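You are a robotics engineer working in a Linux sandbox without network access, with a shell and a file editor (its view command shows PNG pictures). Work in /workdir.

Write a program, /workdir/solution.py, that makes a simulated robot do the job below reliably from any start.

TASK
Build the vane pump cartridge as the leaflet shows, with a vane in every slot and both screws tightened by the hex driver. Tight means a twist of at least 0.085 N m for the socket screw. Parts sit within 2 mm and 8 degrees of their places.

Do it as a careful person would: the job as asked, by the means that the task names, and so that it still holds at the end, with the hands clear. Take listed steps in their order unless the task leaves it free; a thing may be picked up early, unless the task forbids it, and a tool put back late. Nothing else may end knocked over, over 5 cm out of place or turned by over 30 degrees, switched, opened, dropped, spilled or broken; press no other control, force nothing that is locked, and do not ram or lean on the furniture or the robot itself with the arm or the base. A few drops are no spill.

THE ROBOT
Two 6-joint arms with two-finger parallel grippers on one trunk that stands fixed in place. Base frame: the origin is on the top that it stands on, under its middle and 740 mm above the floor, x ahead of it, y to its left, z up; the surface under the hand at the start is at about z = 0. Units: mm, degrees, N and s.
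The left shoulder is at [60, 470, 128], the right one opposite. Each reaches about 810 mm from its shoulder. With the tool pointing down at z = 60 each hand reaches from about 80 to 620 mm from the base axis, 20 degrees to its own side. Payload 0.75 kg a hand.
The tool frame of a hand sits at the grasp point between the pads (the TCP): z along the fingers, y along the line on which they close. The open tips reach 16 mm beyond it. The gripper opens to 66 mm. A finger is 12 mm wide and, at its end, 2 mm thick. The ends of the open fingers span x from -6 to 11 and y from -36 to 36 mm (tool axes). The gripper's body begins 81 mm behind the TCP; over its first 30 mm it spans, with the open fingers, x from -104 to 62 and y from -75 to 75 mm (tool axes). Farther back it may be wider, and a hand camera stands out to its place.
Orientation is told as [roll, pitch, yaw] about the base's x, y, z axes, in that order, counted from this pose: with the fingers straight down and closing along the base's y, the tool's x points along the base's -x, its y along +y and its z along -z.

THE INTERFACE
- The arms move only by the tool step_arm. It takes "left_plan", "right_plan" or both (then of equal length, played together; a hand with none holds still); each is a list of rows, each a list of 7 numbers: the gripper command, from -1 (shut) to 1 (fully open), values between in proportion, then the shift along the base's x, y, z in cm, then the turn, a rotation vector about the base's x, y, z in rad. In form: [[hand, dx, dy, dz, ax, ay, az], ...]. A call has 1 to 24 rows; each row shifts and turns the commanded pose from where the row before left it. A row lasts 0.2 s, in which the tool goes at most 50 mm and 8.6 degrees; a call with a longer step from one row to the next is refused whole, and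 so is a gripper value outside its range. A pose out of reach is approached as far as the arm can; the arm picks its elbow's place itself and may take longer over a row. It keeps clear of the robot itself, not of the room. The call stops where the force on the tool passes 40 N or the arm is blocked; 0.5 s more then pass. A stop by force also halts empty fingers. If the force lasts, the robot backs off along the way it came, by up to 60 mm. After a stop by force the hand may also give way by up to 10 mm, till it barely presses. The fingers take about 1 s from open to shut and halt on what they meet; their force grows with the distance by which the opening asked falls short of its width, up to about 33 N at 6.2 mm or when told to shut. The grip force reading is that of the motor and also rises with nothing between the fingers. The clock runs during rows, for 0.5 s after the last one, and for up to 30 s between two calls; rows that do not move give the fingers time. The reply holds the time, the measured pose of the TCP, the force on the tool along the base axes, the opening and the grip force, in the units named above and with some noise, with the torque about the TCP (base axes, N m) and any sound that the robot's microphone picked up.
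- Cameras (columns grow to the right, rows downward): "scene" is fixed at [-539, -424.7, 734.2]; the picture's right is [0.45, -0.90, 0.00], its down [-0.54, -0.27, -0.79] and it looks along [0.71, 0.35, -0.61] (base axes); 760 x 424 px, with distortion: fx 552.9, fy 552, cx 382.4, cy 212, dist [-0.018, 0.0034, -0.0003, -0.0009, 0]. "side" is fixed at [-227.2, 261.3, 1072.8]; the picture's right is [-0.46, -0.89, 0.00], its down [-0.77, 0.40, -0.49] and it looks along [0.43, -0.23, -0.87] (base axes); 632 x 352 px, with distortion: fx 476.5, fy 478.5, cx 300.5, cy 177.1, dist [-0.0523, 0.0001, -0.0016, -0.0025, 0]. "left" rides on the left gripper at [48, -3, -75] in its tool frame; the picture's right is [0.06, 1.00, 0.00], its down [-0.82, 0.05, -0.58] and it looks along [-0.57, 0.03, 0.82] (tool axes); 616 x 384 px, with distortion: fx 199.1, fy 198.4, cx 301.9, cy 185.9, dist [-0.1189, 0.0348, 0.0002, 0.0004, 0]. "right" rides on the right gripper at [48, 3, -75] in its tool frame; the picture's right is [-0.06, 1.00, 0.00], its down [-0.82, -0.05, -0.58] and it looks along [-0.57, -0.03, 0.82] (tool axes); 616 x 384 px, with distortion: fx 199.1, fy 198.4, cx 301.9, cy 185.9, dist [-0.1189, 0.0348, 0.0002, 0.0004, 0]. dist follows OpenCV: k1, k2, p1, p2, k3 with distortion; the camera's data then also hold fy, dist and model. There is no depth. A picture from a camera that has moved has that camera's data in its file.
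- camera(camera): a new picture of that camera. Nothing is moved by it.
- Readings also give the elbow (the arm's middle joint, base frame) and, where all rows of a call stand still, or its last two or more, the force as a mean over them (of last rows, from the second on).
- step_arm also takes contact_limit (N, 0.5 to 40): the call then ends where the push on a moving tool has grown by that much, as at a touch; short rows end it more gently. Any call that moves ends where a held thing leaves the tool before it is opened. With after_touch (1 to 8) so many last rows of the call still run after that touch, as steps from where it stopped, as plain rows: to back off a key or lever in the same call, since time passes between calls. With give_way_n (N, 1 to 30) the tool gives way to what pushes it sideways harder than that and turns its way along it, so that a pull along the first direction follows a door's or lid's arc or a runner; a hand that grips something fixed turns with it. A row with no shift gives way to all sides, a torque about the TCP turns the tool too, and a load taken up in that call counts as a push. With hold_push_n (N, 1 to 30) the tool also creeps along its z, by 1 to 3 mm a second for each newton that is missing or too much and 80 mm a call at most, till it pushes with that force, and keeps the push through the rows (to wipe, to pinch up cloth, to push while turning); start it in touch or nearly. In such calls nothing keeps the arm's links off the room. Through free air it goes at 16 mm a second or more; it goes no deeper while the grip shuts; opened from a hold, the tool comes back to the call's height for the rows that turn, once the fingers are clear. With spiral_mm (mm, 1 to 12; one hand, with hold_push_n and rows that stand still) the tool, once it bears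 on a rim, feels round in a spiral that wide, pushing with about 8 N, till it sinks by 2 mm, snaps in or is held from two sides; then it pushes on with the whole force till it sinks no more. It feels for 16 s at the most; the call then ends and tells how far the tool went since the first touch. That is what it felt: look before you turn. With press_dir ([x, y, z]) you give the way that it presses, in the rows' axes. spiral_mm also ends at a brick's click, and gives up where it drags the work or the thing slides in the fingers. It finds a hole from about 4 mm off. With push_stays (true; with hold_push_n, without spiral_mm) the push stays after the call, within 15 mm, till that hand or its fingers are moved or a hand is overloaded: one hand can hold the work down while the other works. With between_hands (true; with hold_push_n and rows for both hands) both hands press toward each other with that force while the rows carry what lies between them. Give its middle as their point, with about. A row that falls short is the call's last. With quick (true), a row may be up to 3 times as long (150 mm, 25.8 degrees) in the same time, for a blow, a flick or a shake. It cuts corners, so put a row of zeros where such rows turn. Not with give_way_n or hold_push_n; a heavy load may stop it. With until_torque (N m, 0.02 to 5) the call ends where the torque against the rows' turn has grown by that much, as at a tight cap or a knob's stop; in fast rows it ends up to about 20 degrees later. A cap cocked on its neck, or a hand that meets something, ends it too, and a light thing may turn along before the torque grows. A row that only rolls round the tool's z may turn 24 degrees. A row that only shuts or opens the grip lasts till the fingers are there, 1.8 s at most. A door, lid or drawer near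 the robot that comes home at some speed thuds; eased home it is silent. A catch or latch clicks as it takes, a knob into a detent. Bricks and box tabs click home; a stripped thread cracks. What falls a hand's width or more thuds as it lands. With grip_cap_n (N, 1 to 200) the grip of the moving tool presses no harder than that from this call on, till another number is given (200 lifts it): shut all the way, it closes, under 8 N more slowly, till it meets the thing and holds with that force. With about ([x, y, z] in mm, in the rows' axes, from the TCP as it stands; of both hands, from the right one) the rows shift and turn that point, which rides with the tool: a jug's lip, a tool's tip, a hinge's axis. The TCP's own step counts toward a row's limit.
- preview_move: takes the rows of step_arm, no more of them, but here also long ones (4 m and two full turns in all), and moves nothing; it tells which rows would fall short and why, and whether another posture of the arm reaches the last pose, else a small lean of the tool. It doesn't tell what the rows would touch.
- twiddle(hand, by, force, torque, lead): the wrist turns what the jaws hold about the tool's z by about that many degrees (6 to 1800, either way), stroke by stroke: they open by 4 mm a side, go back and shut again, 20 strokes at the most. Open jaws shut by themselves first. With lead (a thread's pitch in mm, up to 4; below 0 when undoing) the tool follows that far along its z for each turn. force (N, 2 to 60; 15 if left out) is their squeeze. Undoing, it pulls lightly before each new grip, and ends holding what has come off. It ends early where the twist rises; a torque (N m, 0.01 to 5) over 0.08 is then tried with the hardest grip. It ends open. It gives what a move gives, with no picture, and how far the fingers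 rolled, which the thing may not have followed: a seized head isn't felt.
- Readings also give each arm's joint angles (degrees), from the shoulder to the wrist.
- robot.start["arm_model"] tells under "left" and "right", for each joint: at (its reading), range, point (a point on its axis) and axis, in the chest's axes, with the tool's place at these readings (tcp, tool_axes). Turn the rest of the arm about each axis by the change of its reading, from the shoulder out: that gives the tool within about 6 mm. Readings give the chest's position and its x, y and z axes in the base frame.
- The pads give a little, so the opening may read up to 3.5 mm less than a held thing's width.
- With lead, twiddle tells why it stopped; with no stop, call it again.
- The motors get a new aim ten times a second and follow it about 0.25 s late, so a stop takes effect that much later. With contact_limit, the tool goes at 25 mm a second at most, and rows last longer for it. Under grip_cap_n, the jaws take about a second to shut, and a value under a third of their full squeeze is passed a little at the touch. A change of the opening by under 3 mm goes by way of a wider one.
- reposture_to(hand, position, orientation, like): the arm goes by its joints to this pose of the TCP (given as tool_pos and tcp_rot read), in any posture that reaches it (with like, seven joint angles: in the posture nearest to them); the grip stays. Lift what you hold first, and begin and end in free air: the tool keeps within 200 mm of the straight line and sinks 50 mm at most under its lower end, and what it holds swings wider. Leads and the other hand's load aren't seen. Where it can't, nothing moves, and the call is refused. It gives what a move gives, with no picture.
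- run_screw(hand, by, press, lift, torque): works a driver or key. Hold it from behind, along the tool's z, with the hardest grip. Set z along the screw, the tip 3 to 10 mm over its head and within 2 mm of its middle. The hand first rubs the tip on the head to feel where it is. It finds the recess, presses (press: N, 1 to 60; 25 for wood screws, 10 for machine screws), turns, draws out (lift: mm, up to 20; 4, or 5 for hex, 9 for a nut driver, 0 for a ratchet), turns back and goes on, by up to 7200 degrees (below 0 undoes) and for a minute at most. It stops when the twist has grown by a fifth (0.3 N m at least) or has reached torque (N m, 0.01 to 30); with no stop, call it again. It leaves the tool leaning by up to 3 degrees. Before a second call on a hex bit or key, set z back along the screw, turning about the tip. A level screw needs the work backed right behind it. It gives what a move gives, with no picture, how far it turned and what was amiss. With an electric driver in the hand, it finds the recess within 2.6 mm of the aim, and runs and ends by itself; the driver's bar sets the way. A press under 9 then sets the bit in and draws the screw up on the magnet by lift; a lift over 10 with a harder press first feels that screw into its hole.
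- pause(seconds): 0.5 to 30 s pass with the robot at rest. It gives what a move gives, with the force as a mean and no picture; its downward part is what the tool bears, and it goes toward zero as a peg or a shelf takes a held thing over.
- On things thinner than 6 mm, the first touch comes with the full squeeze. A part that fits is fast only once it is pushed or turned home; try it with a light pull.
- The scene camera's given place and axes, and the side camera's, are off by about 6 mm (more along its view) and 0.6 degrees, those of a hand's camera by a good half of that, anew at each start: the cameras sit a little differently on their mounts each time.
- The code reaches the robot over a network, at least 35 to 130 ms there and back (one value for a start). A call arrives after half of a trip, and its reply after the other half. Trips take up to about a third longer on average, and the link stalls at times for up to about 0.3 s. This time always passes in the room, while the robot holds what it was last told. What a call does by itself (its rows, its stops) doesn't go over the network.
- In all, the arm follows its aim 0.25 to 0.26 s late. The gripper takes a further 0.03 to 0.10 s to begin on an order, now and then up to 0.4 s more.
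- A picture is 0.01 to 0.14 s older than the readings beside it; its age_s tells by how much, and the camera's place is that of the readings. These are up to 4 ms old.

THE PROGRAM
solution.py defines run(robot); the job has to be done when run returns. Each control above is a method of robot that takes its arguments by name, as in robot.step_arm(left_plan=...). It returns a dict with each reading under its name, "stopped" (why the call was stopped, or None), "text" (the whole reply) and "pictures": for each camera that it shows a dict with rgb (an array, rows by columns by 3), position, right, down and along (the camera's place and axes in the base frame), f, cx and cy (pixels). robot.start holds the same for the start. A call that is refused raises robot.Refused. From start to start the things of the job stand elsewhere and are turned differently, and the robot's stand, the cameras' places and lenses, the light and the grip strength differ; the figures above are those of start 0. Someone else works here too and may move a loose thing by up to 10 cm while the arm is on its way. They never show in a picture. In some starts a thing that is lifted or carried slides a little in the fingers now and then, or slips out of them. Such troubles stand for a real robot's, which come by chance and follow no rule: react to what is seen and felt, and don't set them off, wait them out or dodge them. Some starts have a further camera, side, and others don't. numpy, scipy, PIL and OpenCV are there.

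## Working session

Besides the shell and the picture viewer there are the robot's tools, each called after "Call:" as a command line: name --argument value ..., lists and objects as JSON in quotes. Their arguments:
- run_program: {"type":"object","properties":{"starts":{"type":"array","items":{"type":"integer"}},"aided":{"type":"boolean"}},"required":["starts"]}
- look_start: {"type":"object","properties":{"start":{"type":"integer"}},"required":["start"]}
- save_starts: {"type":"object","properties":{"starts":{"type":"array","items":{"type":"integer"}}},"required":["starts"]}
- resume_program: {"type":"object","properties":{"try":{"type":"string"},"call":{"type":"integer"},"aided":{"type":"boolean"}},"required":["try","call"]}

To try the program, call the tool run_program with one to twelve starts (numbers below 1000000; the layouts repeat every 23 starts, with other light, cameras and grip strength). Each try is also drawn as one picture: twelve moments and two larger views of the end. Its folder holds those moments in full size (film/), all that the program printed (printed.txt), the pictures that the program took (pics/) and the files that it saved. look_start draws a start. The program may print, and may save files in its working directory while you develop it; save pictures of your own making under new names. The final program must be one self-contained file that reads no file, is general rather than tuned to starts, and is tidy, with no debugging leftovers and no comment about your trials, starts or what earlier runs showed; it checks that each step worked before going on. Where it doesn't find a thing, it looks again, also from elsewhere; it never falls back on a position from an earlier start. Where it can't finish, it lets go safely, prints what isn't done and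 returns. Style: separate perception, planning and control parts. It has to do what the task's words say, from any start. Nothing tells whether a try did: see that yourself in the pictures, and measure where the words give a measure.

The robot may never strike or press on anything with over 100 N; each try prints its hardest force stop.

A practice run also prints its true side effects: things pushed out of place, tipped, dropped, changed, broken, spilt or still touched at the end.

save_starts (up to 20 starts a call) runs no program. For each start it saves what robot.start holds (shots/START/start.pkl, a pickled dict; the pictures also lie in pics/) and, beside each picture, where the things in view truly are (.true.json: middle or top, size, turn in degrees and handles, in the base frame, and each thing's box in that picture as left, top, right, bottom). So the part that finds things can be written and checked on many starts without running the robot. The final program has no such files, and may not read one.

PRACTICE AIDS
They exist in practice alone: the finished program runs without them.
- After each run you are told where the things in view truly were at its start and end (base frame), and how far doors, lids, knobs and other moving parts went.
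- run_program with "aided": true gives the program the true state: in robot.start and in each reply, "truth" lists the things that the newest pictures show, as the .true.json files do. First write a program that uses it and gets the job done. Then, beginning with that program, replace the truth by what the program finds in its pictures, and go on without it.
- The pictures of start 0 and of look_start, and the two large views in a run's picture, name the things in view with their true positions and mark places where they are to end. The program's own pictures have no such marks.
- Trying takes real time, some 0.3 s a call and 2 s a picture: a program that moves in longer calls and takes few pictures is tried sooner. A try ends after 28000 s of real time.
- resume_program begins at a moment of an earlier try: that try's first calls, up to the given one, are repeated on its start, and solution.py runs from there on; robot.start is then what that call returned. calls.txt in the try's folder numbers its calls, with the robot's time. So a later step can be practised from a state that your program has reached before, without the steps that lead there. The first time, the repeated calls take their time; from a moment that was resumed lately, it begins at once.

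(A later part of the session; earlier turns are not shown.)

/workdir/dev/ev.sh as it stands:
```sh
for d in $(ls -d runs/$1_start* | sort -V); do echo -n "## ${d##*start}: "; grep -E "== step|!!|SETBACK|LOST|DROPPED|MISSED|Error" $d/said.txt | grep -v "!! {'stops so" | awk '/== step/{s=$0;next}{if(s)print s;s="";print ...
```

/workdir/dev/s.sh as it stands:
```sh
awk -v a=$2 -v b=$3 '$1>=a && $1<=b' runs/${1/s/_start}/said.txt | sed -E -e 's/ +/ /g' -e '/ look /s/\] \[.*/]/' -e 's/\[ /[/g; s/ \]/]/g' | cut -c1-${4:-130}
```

Call:
run_program --starts '[81,82,83,84,85,86,87,88,89,90,91,92]' --aided true

```text
start 81: the program ran to its end; ended at 1673 s after 1144 calls; force stops 0; side effects: none; picture: runs/042_start81/film.png
truly, at the start (base frame, mm): port plate middle [15.0, 136.0, 16.0], turned 75.0 degrees; cam ring middle [215.0, -227.0, 10.0], turned -101.0 degrees; slotted rotor middle [151.0, 66.0, 10.0], turned 110.0 degrees; top plate middle [144.0, -39.0, 12.0], turned -10.0 degrees; vane middle [279.0, 137.0, 14.0], turned 171.0 degrees; vane middle [284.0, 171.0, 14.0], turned 171.0 degrees; vane middle [290.0, 204.0, 14.0], turned 171.0 degrees; vane middle [295.0, 238.0, 14.0], turned 171.0 degrees; vane middle [300.0, 271.0, 14.0], turned 171.0 degrees; vane middle [238.0, 144.0, 14.0], turned 171.0 degrees; vane middle [243.0, 177.0, 14.0], turned 171.0 degrees; vane middle [248.0, 211.0, 14.0], turned 171.0 degrees; vane middle [253.0, 244.0, 14.0], turned 171.0 degrees; vane middle [259.0, 278.0, 14.0], turned 171.0 degrees; locating pin middle [143.0, 148.0, 24.0], turned 92.0 degrees; locating pin middle [142.0, 186.0, 24.0], turned 92.0 degrees
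truly, at the end (base frame, mm): port plate middle [229.0, 29.0, 16.0], turned 90.0 degrees; cam ring middle [229.0, 29.0, 24.0], turned -90.0 degrees; slotted rotor middle [229.0, 30.0, 24.0], turned 90.0 degrees; top plate middle [230.0, 30.0, 46.0], turned -91.0 degrees; locating pin middle [205.0, 54.0, 24.0], turned 125.0 degrees; locating pin middle [253.0, 5.0, 24.0], turned 9.0 degrees; socket screw middle [200.0, 12.0, 29.0], turned -5.0 degrees; socket screw middle [259.0, 47.0, 29.0], turned 14.0 degrees; hex driver middle [138.0, 321.0, 71.0], turned 94.0 degrees; screw block middle [141.0, 235.0, 17.0], turned 91.0 degrees; vane block middle [250.0, 202.0, 5.0], turned 82.0 degrees
done 1144 1673.1
real 2070 cpu 101

start 82: the program ran to its end; ended at 1733 s after 1174 calls; force stops 0; side effects: none; picture: runs/042_start82/film.png
truly, at the start (base frame, mm): port plate middle [174.0, -95.0, 16.0], turned -46.0 degrees; cam ring middle [105.0, 97.0, 10.0], turned -90.0 degrees; slotted rotor middle [259.0, 214.0, 10.0], turned -108.0 degrees; top plate middle [265.0, 103.0, 12.0], turned -2.0 degrees; vane middle [25.0, -125.0, 14.0], turned -5.0 degrees; vane middle [22.0, -159.0, 14.0], turned -5.0 degrees; vane middle [19.0, -193.0, 14.0], turned -5.0 degrees; vane middle [16.0, -227.0, 14.0], turned -5.0 degrees; vane middle [13.0, -261.0, 14.0], turned -5.0 degrees; vane middle [67.0, -129.0, 14.0], turned -5.0 degrees; vane middle [64.0, -163.0, 14.0], turned -5.0 degrees; vane middle [61.0, -197.0, 14.0], turned -5.0 degrees; vane middle [57.0, -231.0, 14.0], turned -5.0 degrees; vane middle [54.0, -265.0, 14.0], turned -5.0 degrees; locating pin middle [149.0, -251.0, 24.0], turned -70.0 degrees; locating pin middle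 [162.0, -287.0, 24.0], turned -70.0 degrees
truly, at the end (base frame, mm): port plate middle [168.0, -57.0, 16.0], turned -135.0 degrees; cam ring middle [168.0, -57.0, 24.0], turned -135.0 degrees; slotted rotor middle [168.0, -57.0, 24.0], turned 50.0 degrees; top plate middle [168.0, -57.0, 46.0], turned 45.0 degrees; vane middle [180.0, -41.0, 24.0], turned 50.0 degrees; vane middle [156.0, -71.0, 24.0], turned 49.0 degrees; vane middle [150.0, -61.0, 24.0], turned 14.0 degrees; vane middle [151.0, -50.0, 24.0], turned -22.0 degrees; vane middle [169.0, -38.0, 24.0], turned 86.0 degrees; vane middle [167.0, -75.0, 24.0], turned 85.0 degrees; vane middle [178.0, -72.0, 24.0], turned -58.0 degrees; vane middle [185.0, -63.0, 24.0], turned -22.0 degrees; vane middle [186.0, -52.0, 24.0], turned 14.0 degrees; locating pin middle [168.0, -23.0, 24.0], turned 23.0 degrees; locating pin middle [168.0, -91.0, 24.0], turned 133.0 degrees; socket screw middle [135.0, -48.0, 29.0], turned -15.0 degrees
done 1174 1732.5
real 2089 cpu 92

start 83: the program ran to its end; ended at 1695 s after 1221 calls; force stops 3, the hardest at 40 N; side effects: none; picture: runs/042_start83/film.png
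truly, at the start (base frame, mm): port plate middle [161.0, 99.0, 16.0], turned 1.0 degrees; cam ring middle [104.0, 216.0, 10.0], turned 9.0 degrees; slotted rotor middle [-19.0, 158.0, 10.0], turned 110.0 degrees; top plate middle [287.0, 322.0, 12.0], turned -118.0 degrees; vane middle [84.0, -166.0, 14.0], turned -27.0 degrees; vane middle [69.0, -196.0, 14.0], turned -27.0 degrees; vane middle [54.0, -227.0, 14.0], turned -27.0 degrees; vane middle [39.0, -257.0, 14.0], turned -27.0 degrees; vane middle [23.0, -288.0, 14.0], turned -27.0 degrees; vane middle [122.0, -185.0, 14.0], turned -27.0 degrees; vane middle [107.0, -215.0, 14.0], turned -27.0 degrees; vane middle [91.0, -246.0, 14.0], turned -27.0 degrees; vane middle [76.0, -276.0, 14.0], turned -27.0 degrees; vane middle [61.0, -306.0, 14.0], turned -27.0 degrees; locating pin middle [207.0, 0.0, 24.0], turned -64.0 degrees; locating pin middle [223.0, -34.0, 24.0], turned -64.0 degrees
truly, at the end (base frame, mm): port plate middle [134.0, -55.0, 16.0], turned 51.0 degrees; cam ring middle [134.0, -55.0, 24.0], turned 51.0 degrees; slotted rotor middle [134.0, -55.0, 24.0], turned 86.0 degrees; top plate middle [134.0, -55.0, 46.0], turned -129.0 degrees; locating pin middle [130.0, -21.0, 24.0], turned 62.0 degrees; locating pin middle [137.0, -89.0, 24.0], turned 137.0 degrees; socket screw middle [100.0, -50.0, 29.0], turned -44.0 degrees; socket screw middle [167.0, -61.0, 29.0], turned -13.0 degrees; lid middle [550.0, -450.0, 153.0], turned -85.0 degrees; hex driver middle [279.0, -156.0, 71.0], turned 25.0 degrees; penetrating oil can middle [550.0, -450.0, 81.0], turned -85.0 degrees; vane block middle [68.0, -212.0, 5.0], turned -117.0 degrees; screw block middle [243.0, -78.0, 17.0], turned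 -65.0 degrees
done 1221 1695.3
real 2154 cpu 104

start 84: the program ran to its end; ended at 1857 s after 1227 calls; force stops 0; side effects: none; picture: runs/042_start84/film.png
truly, at the start (base frame, mm): port plate middle [228.0, 53.0, 16.0], turned -8.0 degrees; cam ring middle [63.0, 316.0, 10.0], turned 146.0 degrees; slotted rotor middle [118.0, -26.0, 10.0], turned 123.0 degrees; top plate middle [114.0, 187.0, 12.0], turned -175.0 degrees; vane middle [20.0, -118.0, 14.0], turned -5.0 degrees; vane middle [17.0, -151.0, 14.0], turned -5.0 degrees; vane middle [14.0, -185.0, 14.0], turned -5.0 degrees; vane middle [11.0, -219.0, 14.0], turned -5.0 degrees; vane middle [8.0, -253.0, 14.0], turned -5.0 degrees; locating pin middle [155.0, -273.0, 24.0], turned -73.0 degrees; locating pin middle [165.0, -309.0, 24.0], turned -73.0 degrees; socket screw middle [176.0, -346.0, 25.0], turned -73.0 degrees; socket screw middle [187.0, -382.0, 25.0], turned -73.0 degrees; hex driver middle [203.0, -436.0, 71.0], turned -73.0 degrees; lid middle [550.0, -550.0, 153.0], turned -85.0 degrees; penetrating oil can middle [550.0, -550.0, 81.0], turned -85.0 degrees
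truly, at the end (base frame, mm): port plate middle [234.0, 2.0, 16.0], turned 39.0 degrees; cam ring middle [234.0, 2.0, 24.0], turned 39.0 degrees; slotted rotor middle [234.0, 3.0, 24.0], turned 114.0 degrees; top plate middle [234.0, 2.0, 46.0], turned -141.0 degrees; vane middle [248.0, 16.0, 24.0], turned 43.0 degrees; vane middle [250.0, -7.0, 24.0], turned 150.0 degrees; vane middle [253.0, 5.0, 24.0], turned 7.0 degrees; vane middle [218.0, 12.0, 24.0], turned 151.0 degrees; vane middle [226.0, 19.0, 24.0], turned -66.0 degrees; locating pin middle [238.0, 36.0, 24.0], turned 1.0 degrees; locating pin middle [231.0, -31.0, 24.0], turned 121.0 degrees; socket screw middle [202.0, 14.0, 29.0], turned -15.0 degrees; socket screw middle [266.0, -10.0, 29.0], turned -63.0 degrees; hex driver middle [201.0, -437.0, 71.0], turned 48.0 degrees; screw block middle [177.0, -355.0, 17.0], turned -74.0 degrees; vane block middle [35.0, -195.0, 5.0], turned -95.0 degrees
done 1227 1857.2
real 2243 cpu 95

start 85: the program ran to its end; ended at 182 s after 102 calls; force stops 0; side effects: none; picture: runs/042_start85/film.png
truly, at the start (base frame, mm): port plate middle [128.0, 36.0, 16.0], turned -112.0 degrees; cam ring middle [3.0, 134.0, 10.0], turned 113.0 degrees; slotted rotor middle [-89.0, 301.0, 10.0], turned -72.0 degrees; top plate middle [8.0, 315.0, 12.0], turned 177.0 degrees; vane middle [6.0, -99.0, 14.0], turned -3.0 degrees; vane middle [5.0, -133.0, 14.0], turned -3.0 degrees; vane middle [3.0, -167.0, 14.0], turned -3.0 degrees; vane middle [1.0, -201.0, 14.0], turned -3.0 degrees; vane middle [0.0, -235.0, 14.0], turned -3.0 degrees; vane middle [48.0, -101.0, 14.0], turned -3.0 degrees; vane middle [47.0, -135.0, 14.0], turned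 -3.0 degrees; vane middle [45.0, -169.0, 14.0], turned -3.0 degrees; vane middle [43.0, -203.0, 14.0], turned -3.0 degrees; vane middle [42.0, -237.0, 14.0], turned -3.0 degrees; locating pin middle [135.0, -103.0, 24.0], turned -57.0 degrees; locating pin middle [156.0, -134.0, 24.0], turned -57.0 degrees
truly, at the end (base frame, mm): port plate middle [153.0, 20.0, 16.0], turned -130.0 degrees; cam ring middle [3.0, 134.0, 10.0], turned 113.0 degrees; slotted rotor middle [-89.0, 301.0, 10.0], turned -72.0 degrees; top plate middle [8.0, 315.0, 12.0], turned 177.0 degrees; vane middle [6.0, -99.0, 14.0], turned -3.0 degrees; vane middle [5.0, -133.0, 14.0], turned -3.0 degrees; vane middle [3.0, -167.0, 14.0], turned -3.0 degrees; vane middle [1.0, -201.0, 14.0], turned -3.0 degrees; vane middle [0.0, -235.0, 14.0], turned -3.0 degrees; vane middle [48.0, -101.0, 14.0], turned -3.0 degrees; vane middle [47.0, -135.0, 14.0], turned -3.0 degrees; vane middle [45.0, -169.0, 14.0], turned -3.0 degrees; vane middle [43.0, -203.0, 14.0], turned -3.0 degrees; vane middle [42.0, -237.0, 14.0], turned -3.0 degrees; locating pin middle [155.0, 77.0, 11.0], turned -15.0 degrees; locating pin middle [156.0, -135.0, 24.0], turned -56.0 degrees
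FAILED 3 fit pin 1 of 2 102 Trouble('a pin is not in its seat')
real 390 cpu 54

start 86: the program ran to its end; ended at 1526 s after 1044 calls; force stops 0; side effects: none; picture: runs/042_start86/film.png
truly, at the start (base frame, mm): port plate middle [196.0, -6.0, 16.0], turned -15.0 degrees; cam ring middle [-4.0, 121.0, 10.0], turned 86.0 degrees; slotted rotor middle [66.0, 276.0, 10.0], turned -112.0 degrees; top plate middle [245.0, 208.0, 12.0], turned -38.0 degrees; vane middle [39.0, -118.0, 14.0], turned -19.0 degrees; vane middle [27.0, -150.0, 14.0], turned -19.0 degrees; vane middle [16.0, -182.0, 14.0], turned -19.0 degrees; vane middle [5.0, -214.0, 14.0], turned -19.0 degrees; vane middle [-7.0, -246.0, 14.0], turned -19.0 degrees; vane middle [78.0, -132.0, 14.0], turned -19.0 degrees; vane middle [67.0, -164.0, 14.0], turned -19.0 degrees; vane middle [56.0, -196.0, 14.0], turned -19.0 degrees; vane middle [44.0, -228.0, 14.0], turned -19.0 degrees; vane middle [33.0, -260.0, 14.0], turned -19.0 degrees; locating pin middle [204.0, -162.0, 24.0], turned -64.0 degrees; locating pin middle [220.0, -196.0, 24.0], turned -64.0 degrees
truly, at the end (base frame, mm): port plate middle [196.0, -7.0, 16.0], turned 43.0 degrees; cam ring middle [196.0, -7.0, 24.0], turned 42.0 degrees; slotted rotor middle [196.0, -8.0, 24.0], turned -103.0 degrees; top plate middle [196.0, -7.0, 46.0], turned -138.0 degrees; locating pin middle [198.0, 27.0, 24.0], turned -98.0 degrees; locating pin middle [195.0, -41.0, 24.0], turned 163.0 degrees; socket screw middle [164.0, 3.0, 29.0], turned -18.0 degrees; socket screw middle [229.0, -18.0, 29.0], turned -31.0 degrees; hex driver middle [277.0, -315.0, 71.0], turned 26.0 degrees; screw block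 middle [241.0, -239.0, 17.0], turned -64.0 degrees; vane block middle [35.0, -197.0, 5.0], turned -109.0 degrees; lid middle [550.0, -450.0, 153.0], turned -85.0 degrees; penetrating oil can middle [550.0, -450.0, 81.0], turned -85.0 degrees; leaflet middle [430.0, 116.0, 133.0], turned -91.0 degrees
done 1044 1525.4
real 1897 cpu 92

start 87: the program ran to its end; ended at 1460 s after 1000 calls; force stops 0; side effects: none; picture: runs/042_start87/film.png
truly, at the start (base frame, mm): port plate middle [174.0, -6.0, 16.0], turned 18.0 degrees; cam ring middle [180.0, -177.0, 10.0], turned 118.0 degrees; slotted rotor middle [222.0, -354.0, 10.0], turned -95.0 degrees; top plate middle [-44.0, -315.0, 12.0], turned 141.0 degrees; vane middle [241.0, 130.0, 14.0], turned 161.0 degrees; vane middle [252.0, 162.0, 14.0], turned 161.0 degrees; vane middle [264.0, 194.0, 14.0], turned 161.0 degrees; vane middle [275.0, 226.0, 14.0], turned 161.0 degrees; vane middle [202.0, 144.0, 14.0], turned 161.0 degrees; vane middle [213.0, 176.0, 14.0], turned 161.0 degrees; vane middle [224.0, 208.0, 14.0], turned 161.0 degrees; vane middle [235.0, 240.0, 14.0], turned 161.0 degrees; vane middle [246.0, 272.0, 14.0], turned 161.0 degrees; locating pin middle [29.0, 94.0, 24.0], turned 94.0 degrees; locating pin middle [27.0, 132.0, 24.0], turned 94.0 degrees; socket screw middle [24.0, 169.0, 25.0], turned 94.0 degrees
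truly, at the end (base frame, mm): port plate middle [174.0, -3.0, 16.0], turned 77.0 degrees; cam ring middle [174.0, -3.0, 24.0], turned 77.0 degrees; top plate middle [175.0, -3.0, 46.0], turned 77.0 degrees; locating pin middle [156.0, 26.0, 24.0], turned 137.0 degrees; locating pin middle [192.0, -32.0, 24.0], turned 97.0 degrees; socket screw middle [141.0, -13.0, 29.0], turned -16.0 degrees; socket screw middle [207.0, 7.0, 29.0], turned 29.0 degrees; vane block middle [240.0, 209.0, 5.0], turned 71.0 degrees; hex driver middle [16.0, 266.0, 71.0], turned 124.0 degrees; screw block middle [24.0, 180.0, 17.0], turned 94.0 degrees
done 1000 1460.3
real 1822 cpu 93

start 88: the program ran to its end; ended at 1517 s after 1009 calls; force stops 0; side effects: none; picture: runs/042_start88/film.png
truly, at the start (base frame, mm): port plate middle [217.0, 78.0, 16.0], turned -50.0 degrees; cam ring middle [28.0, 160.0, 10.0], turned -62.0 degrees; slotted rotor middle [76.0, 312.0, 10.0], turned 35.0 degrees; top plate middle [239.0, 241.0, 12.0], turned -7.0 degrees; vane middle [130.0, -261.0, 14.0], turned 28.0 degrees; locating pin middle [221.0, -63.0, 24.0], turned -70.0 degrees; locating pin middle [234.0, -99.0, 24.0], turned -70.0 degrees; socket screw middle [247.0, -134.0, 25.0], turned -70.0 degrees; socket screw middle [260.0, -170.0, 25.0], turned -70.0 degrees; hex driver middle [280.0, -223.0, 71.0], turned -70.0 degrees; lid middle [550.0, -450.0, 153.0], turned -85.0 degrees; penetrating oil can middle [550.0, -450.0, 81.0], turned -85.0 degrees; screw block middle [250.0, -143.0, 17.0], turned -70.0 degrees; vane block middle [80.0, -211.0, 5.0], turned -62.0 degrees; leaflet middle [444.0, -29.0, 133.0], turned -95.0 degrees; torch middle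 [770.0, 510.0, 22.0], turned 115.0 degrees
truly, at the end (base frame, mm): port plate middle [176.0, 17.0, 16.0], turned -133.0 degrees; cam ring middle [176.0, 17.0, 24.0], turned -133.0 degrees; slotted rotor middle [176.0, 17.0, 24.0], turned 11.0 degrees; top plate middle [177.0, 17.0, 46.0], turned 47.0 degrees; locating pin middle [175.0, 51.0, 24.0], turned 6.0 degrees; locating pin middle [178.0, -17.0, 24.0], turned 127.0 degrees; socket screw middle [143.0, 25.0, 29.0], turned -16.0 degrees; socket screw middle [209.0, 9.0, 29.0], turned -40.0 degrees; hex driver middle [277.0, -225.0, 71.0], turned -8.0 degrees; lid middle [550.0, -450.0, 153.0], turned -85.0 degrees; penetrating oil can middle [550.0, -450.0, 81.0], turned -85.0 degrees; vane block middle [83.0, -209.0, 5.0], turned -62.0 degrees; screw block middle [249.0, -144.0, 17.0], turned -70.0 degrees
done 1009 1516.7
real 1883 cpu 97

start 89: the program ran to its end; ended at 1494 s after 1023 calls; force stops 0; side effects: none; picture: runs/042_start89/film.png
truly, at the start (base frame, mm): port plate middle [129.0, 44.0, 16.0], turned 119.0 degrees; cam ring middle [138.0, 247.0, 10.0], turned 177.0 degrees; slotted rotor middle [125.0, 343.0, 10.0], turned 119.0 degrees; top plate middle [249.0, 8.0, 12.0], turned 8.0 degrees; vane middle [10.0, -166.0, 14.0], turned -8.0 degrees; vane middle [5.0, -200.0, 14.0], turned -8.0 degrees; vane middle [1.0, -234.0, 14.0], turned -8.0 degrees; vane middle [-4.0, -267.0, 14.0], turned -8.0 degrees; vane middle [-8.0, -301.0, 14.0], turned -8.0 degrees; vane middle [51.0, -172.0, 14.0], turned -8.0 degrees; vane middle [47.0, -205.0, 14.0], turned -8.0 degrees; vane middle [42.0, -239.0, 14.0], turned -8.0 degrees; vane middle [38.0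, -273.0, 14.0], turned -8.0 degrees; vane middle [33.0, -307.0, 14.0], turned -8.0 degrees; locating pin middle [200.0, -98.0, 24.0], turned -105.0 degrees; locating pin middle [191.0, -135.0, 24.0], turned -105.0 degrees
truly, at the end (base frame, mm): port plate middle [144.0, 20.0, 16.0], turned 49.0 degrees; cam ring middle [144.0, 21.0, 24.0], turned -131.0 degrees; slotted rotor middle [144.0, 20.0, 24.0], turned 120.0 degrees; top plate middle [144.0, 20.0, 46.0], turned 49.0 degrees; locating pin middle [141.0, 54.0, 24.0], turned -30.0 degrees; locating pin middle [146.0, -14.0, 24.0], turned 109.0 degrees; socket screw middle [110.0, 27.0, 29.0], turned -148.0 degrees; socket screw middle [177.0, 14.0, 29.0], turned -43.0 degrees; hex driver middle [156.0, -266.0, 71.0], turned -45.0 degrees; lid middle [550.0, -550.0, 153.0], turned -85.0 degrees; screw block middle [178.0, -184.0, 17.0], turned -105.0 degrees; penetrating oil can middle [550.0, -550.0, 81.0], turned -85.0 degrees; vane block middle [27.0, -213.0, 5.0], turned -97.0 degrees; leaflet middle [450.0, -79.0, 133.0], turned -93.0 degrees
done 1023 1494.1
real 1828 cpu 91

start 90: the program ran to its end; ended at 1495 s after 1022 calls; force stops 0; side effects: none; picture: runs/042_start90/film.png
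truly, at the start (base frame, mm): port plate middle [130.0, -80.0, 16.0], turned -82.0 degrees; cam ring middle [118.0, 64.0, 10.0], turned -78.0 degrees; slotted rotor middle [69.0, 167.0, 10.0], turned -122.0 degrees; top plate middle [288.0, 297.0, 12.0], turned -21.0 degrees; vane middle [-1.0, -208.0, 14.0], turned 25.0 degrees; vane middle [14.0, -239.0, 14.0], turned 25.0 degrees; vane middle [29.0, -270.0, 14.0], turned 25.0 degrees; vane middle [43.0, -300.0, 14.0], turned 25.0 degrees; vane middle [58.0, -331.0, 14.0], turned 25.0 degrees; vane middle [37.0, -190.0, 14.0], turned 25.0 degrees; vane middle [52.0, -221.0, 14.0], turned 25.0 degrees; vane middle [67.0, -252.0, 14.0], turned 25.0 degrees; vane middle [81.0, -282.0, 14.0], turned 25.0 degrees; vane middle [96.0, -313.0, 14.0], turned 25.0 degrees; locating pin middle [220.0, -194.0, 24.0], turned -67.0 degrees; locating pin middle [235.0, -229.0, 24.0], turned -67.0 degrees
truly, at the end (base frame, mm): port plate middle [144.0, -57.0, 16.0], turned -133.0 degrees; cam ring middle [144.0, -57.0, 24.0], turned 47.0 degrees; slotted rotor middle [144.0, -57.0, 24.0], turned -64.0 degrees; top plate middle [144.0, -57.0, 46.0], turned -133.0 degrees; locating pin middle [145.0, -91.0, 24.0], turned 167.0 degrees; locating pin middle [143.0, -23.0, 24.0], turned 27.0 degrees; socket screw middle [177.0, -64.0, 29.0], turned -176.0 degrees; socket screw middle [111.0, -49.0, 29.0], turned 95.0 degrees; hex driver middle [283.0, -353.0, 71.0], turned -6.0 degrees; screw block middle [251.0, -274.0, 17.0], turned -68.0 degrees; vane block middle [50.0, -260.0, 5.0], turned -68.0 degrees; lid middle [550.0, -500.0, 153.0], turned -85.0 degrees; leaflet middle [454.0, -50.0, 133.0], turned -83.0 degrees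; penetrating oil can middle [550.0, -500.0, 81.0], turned -85.0 degrees
done 1022 1494.8
real 1839 cpu 91

start 91: the program ran to its end; ended at 1621 s after 1085 calls; force stops 0; side effects: none; picture: runs/042_start91/film.png
truly, at the start (base frame, mm): port plate middle [147.0, -79.0, 16.0], turned -6.0 degrees; cam ring middle [215.0, -390.0, 10.0], turned -68.0 degrees; slotted rotor middle [-33.0, -112.0, 10.0], turned 91.0 degrees; top plate middle [176.0, -210.0, 12.0], turned -100.0 degrees; vane middle [219.0, 87.0, 14.0], turned 147.0 degrees; vane middle [237.0, 115.0, 14.0], turned 147.0 degrees; vane middle [256.0, 143.0, 14.0], turned 147.0 degrees; vane middle [275.0, 172.0, 14.0], turned 147.0 degrees; vane middle [293.0, 200.0, 14.0], turned 147.0 degrees; vane middle [184.0, 110.0, 14.0], turned 147.0 degrees; vane middle [202.0, 138.0, 14.0], turned 147.0 degrees; vane middle [221.0, 166.0, 14.0], turned 147.0 degrees; vane middle [240.0, 195.0, 14.0], turned 147.0 degrees; vane middle [258.0, 223.0, 14.0], turned 147.0 degrees; locating pin middle [12.0, 113.0, 24.0], turned 68.0 degrees; locating pin middle [27.0, 148.0, 24.0], turned 68.0 degrees
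truly, at the end (base frame, mm): port plate middle [152.0, -15.0, 16.0], turned 71.0 degrees; cam ring middle [152.0, -15.0, 24.0], turned -109.0 degrees; top plate middle [153.0, -15.0, 46.0], turned -109.0 degrees; vane middle [147.0, -33.0, 24.0], turned 74.0 degrees; vane middle [167.0, -25.0, 24.0], turned 145.0 degrees; vane middle [134.0, -16.0, 24.0], turned -178.0 degrees; vane middle [137.0, -5.0, 24.0], turned 146.0 degrees; vane middle [157.0, 2.0, 24.0], turned -106.0 degrees; vane middle [137.0, -27.0, 24.0], turned -142.0 degrees; vane middle [158.0, -33.0, 24.0], turned 110.0 degrees; vane middle [170.0, -15.0, 24.0], turned -178.0 degrees; vane middle [167.0, -4.0, 24.0], turned -142.0 degrees; vane middle [145.0, 3.0, 24.0], turned -70.0 degrees; locating pin middle [137.0, 15.0, 24.0], turned 114.0 degrees; locating pin middle [167.0, -46.0, 24.0], turned 15.0 degrees; socket screw middle [119.0, -22.0, 29.0], turned 42.0 degrees
done 1085 1621.3
real 2044 cpu 94

start 92: the program ran to its end; ended at 1451 s after 993 calls; force stops 0; side effects: none; picture: runs/042_start92/film.png
truly, at the start (base frame, mm): port plate middle [130.0, 37.0, 16.0], turned -100.0 degrees; cam ring middle [246.0, -66.0, 10.0], turned -98.0 degrees; slotted rotor middle [79.0, 187.0, 10.0], turned -2.0 degrees; top plate middle [181.0, 172.0, 12.0], turned -164.0 degrees; vane middle [86.0, -96.0, 14.0], turned -35.0 degrees; vane middle [67.0, -124.0, 14.0], turned -35.0 degrees; vane middle [47.0, -151.0, 14.0], turned -35.0 degrees; vane middle [27.0, -179.0, 14.0], turned -35.0 degrees; vane middle [8.0, -207.0, 14.0], turned -35.0 degrees; vane middle [120.0, -120.0, 14.0], turned -35.0 degrees; vane middle [101.0, -148.0, 14.0], turned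 -35.0 degrees; vane middle [81.0, -176.0, 14.0], turned -35.0 degrees; vane middle [62.0, -203.0, 14.0], turned -35.0 degrees; vane middle [42.0, -231.0, 14.0], turned -35.0 degrees; locating pin middle [213.0, -179.0, 24.0], turned -87.0 degrees; locating pin middle [215.0, -217.0, 24.0], turned -87.0 degrees
truly, at the end (base frame, mm): port plate middle [153.0, 25.0, 16.0], turned -130.0 degrees; cam ring middle [152.0, 25.0, 24.0], turned 50.0 degrees; slotted rotor middle [152.0, 25.0, 24.0], turned -21.0 degrees; top plate middle [153.0, 25.0, 46.0], turned -130.0 degrees; locating pin middle [149.0, 59.0, 24.0], turned 6.0 degrees; locating pin middle [155.0, -9.0, 24.0], turned 109.0 degrees; socket screw middle [119.0, 31.0, 29.0], turned -69.0 degrees; socket screw middle [186.0, 19.0, 29.0], turned -25.0 degrees; hex driver middle [221.0, -348.0, 71.0], turned 4.0 degrees; screw block middle [215.0, -266.0, 17.0], turned -87.0 degrees; vane block middle [61.0, -179.0, 5.0], turned -125.0 degrees; lid middle [550.0, -500.0, 153.0], turned -85.0 degrees; penetrating oil can middle [550.0, -500.0, 81.0], turned -85.0 degrees; leaflet middle [463.0, 1.0, 133.0], turned -98.0 degrees
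done 993 1450.5
real 1831 cpu 95
```

```bash
cd /workdir; bash dev/ev.sh 042 | cut -c1-420
```

```text
## 81:  [6 cam ring ] 166 MISSED cam ring True [8 vane ] 257 MISSED vane True
## 82:  [6 cam ring ] 185 MISSED cam ring False [14 vane ] 445 MISSED vane True
## 83:  [17 top plate ] 449 Fl40 453 Fl40 468 MISSED top plate True 483 SETBACK the top plate does not go in 492 Fl40 [21 tighten screw ]1023 SETBACK regrip1036 MISSED hex driver True1073 SETBACK regrip1085 MISSED hex driver True
## 84:  [14 vane ] 427 MISSED vane True [21 tighten screw ] 823 SETBACK regrip
## 85: 
## 86:  [15 vane ] 419 MISSED vane True
## 87:  [3 pin ] 61 OOR 63 OOR 66 SETBACK the fingers missed the pin [5 rotor ] 138 SETBACK the port plate has been moved
## 88:  [21 tighten screw ] 835 SETBACK regrip
## 89: 
## 90: 
## 91:  [6 cam ring ] 157 SETBACK the fingers missed the cam ring 162 LOST cam ring [16 vane ] 470 MISSED vane True
## 92: 
```

```bash
cd /workdir && bash dev/ev.sh 042 | head -80 && bash dev/s.sh 042s85 50 102 170
```

```text
## 81:  [6 cam ring ] 166 MISSED cam ring True [8 vane ] 257 MISSED vane True
## 82:  [6 cam ring ] 185 MISSED cam ring False [14 vane ] 445 MISSED vane True
## 83:  [17 top plate ] 449 Fl40 453 Fl40 468 MISSED top plate True 483 SETBACK the top plate does not go in 492 Fl40 [21 tighten screw ]1023 SETBACK regrip1036 MISSED hex driver True1073 SETBACK regrip1085 MISSED hex driver True
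## 84:  [14 vane ] 427 MISSED vane True [21 tighten screw ] 823 SETBACK regrip
## 85: 
## 86:  [15 vane ] 419 MISSED vane True
## 87:  [3 pin ] 61 OOR 63 OOR 66 SETBACK the fingers missed the pin [5 rotor ] 138 SETBACK the port plate has been moved
## 88:  [21 tighten screw ] 835 SETBACK regrip
## 89: 
## 90: 
## 91:  [6 cam ring ] 157 SETBACK the fingers missed the cam ring 162 LOST cam ring [16 vane ] 470 MISSED vane True
## 92: 
 53 settled 2 [0.87 -0.27 0.56 -0.09 -0.13 0.37]
 54 look port plate 221 283 [0.27 -1.85 0.67 0.18 0.07 0.16]
 54 == step 3 fit pin 1 of 2 t 109.5
 54 TAKE pin right 2 0
 58 settled 1 [-0.07 -0.2 -0.1 0.16 0.08 0.15]
 59 look screw block 106 125 [3.75 3.07 -5.81 1.36 -0.42 0.56]
 60 settled 1 [1.37 0.21 -0.53 0.17 -0.15 -0.24]
 61 look screw block 92 116 [0.91 0.81 -0.89 0.11 0.11 -0.14]
 62 settled 1 [-0.78 -0.29 0.06 -0.01 0.04 0.14]
 63 settled 1 [0.14 0.21 0.2 -0.22 0.03 0.14]
 64 gripped 6.6 32.2 [0.05 -0.37 -0.7 0.23 -0.13 -0.14]
 65 INSERT pin 5
 67 settled 1 [0.55 1.58 3.07 0.41 0.09 0.06]
 68 look port plate 254 274 [-0.22 0.07 1.87 0.36 0.06 0.87]
 69 settled 1 [0.19 -1.42 -3.19 -0.46 -0.02 -0.2]
 70 look port plate 253 277 [0.02 -0.47 0.05 -0.01 0.09 -0.07]
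 71 settled 1 [0.02 -0.23 0.25 0.04 0.06 -0.1]
 72 look port plate 231 250 [0.2 0.44 0.59 -0.12 -0.3 -0.01]
 73 settled 1 [0.12 -0.13 0.1 -0.18 0.03 0.31]
 76 lowered 14.4 10.0 17.9 [0.8, 3.5, 13.9]
 80 settled 1 [0.55 0.61 3.34 0.09 -0.06 -0.27]
 81 look port plate 251 296 [0.32 0.74 0.77 0.02 -0.41 -0.15]
 81 DOUBT pin [0]
 82 settled 1 [-0.07 -0. -0.56 -0.19 -0.1 -0.14]
 83 look port plate 255 297 [0.11 -0.52 -0.23 0.16 0.11 0.24]
 83 DOUBT pin [0]
 84 settled 1 [-0.12 -0.27 0.87 0.38 -0.06 0.26]
 85 look port plate 253 296 [-0.56 -0.34 0.17 -0.26 -0.06 0.06]
 85 DOUBT pin [0]
 88 settled 1 [-0.83 0.01 -0.25 -0.36 0.11 -0.1]
 93 lowered 32 31.9 31.7 [0.4, 3.5, 4.6]
 97 settled 2 [0.27 0.11 -0.66 0.07 -0.15 -0.19]
 98 look port plate 235 296 [-0.84 0.82 0.11 -0.26 0.06 -0.29]
 98 DOUBT pin [0]
 99 settled 1 [-0.15 -0.03 -0.16 -0.23 0.1 -0.19]
 100 look port plate 254 299 [0.23 -0.01 -0.15 -0.06 -0.21 -0.16]
 100 DOUBT pin [0]
 101 settled 1 [1.14 0.22 2.06 0.41 -0.02 0.13]
 102 look port plate 229 290 [0.85 0.16 0.3 -0.05 0.18 0.12]
 102 DOUBT pin [0]
 102 Traceback (most recent call last):
```

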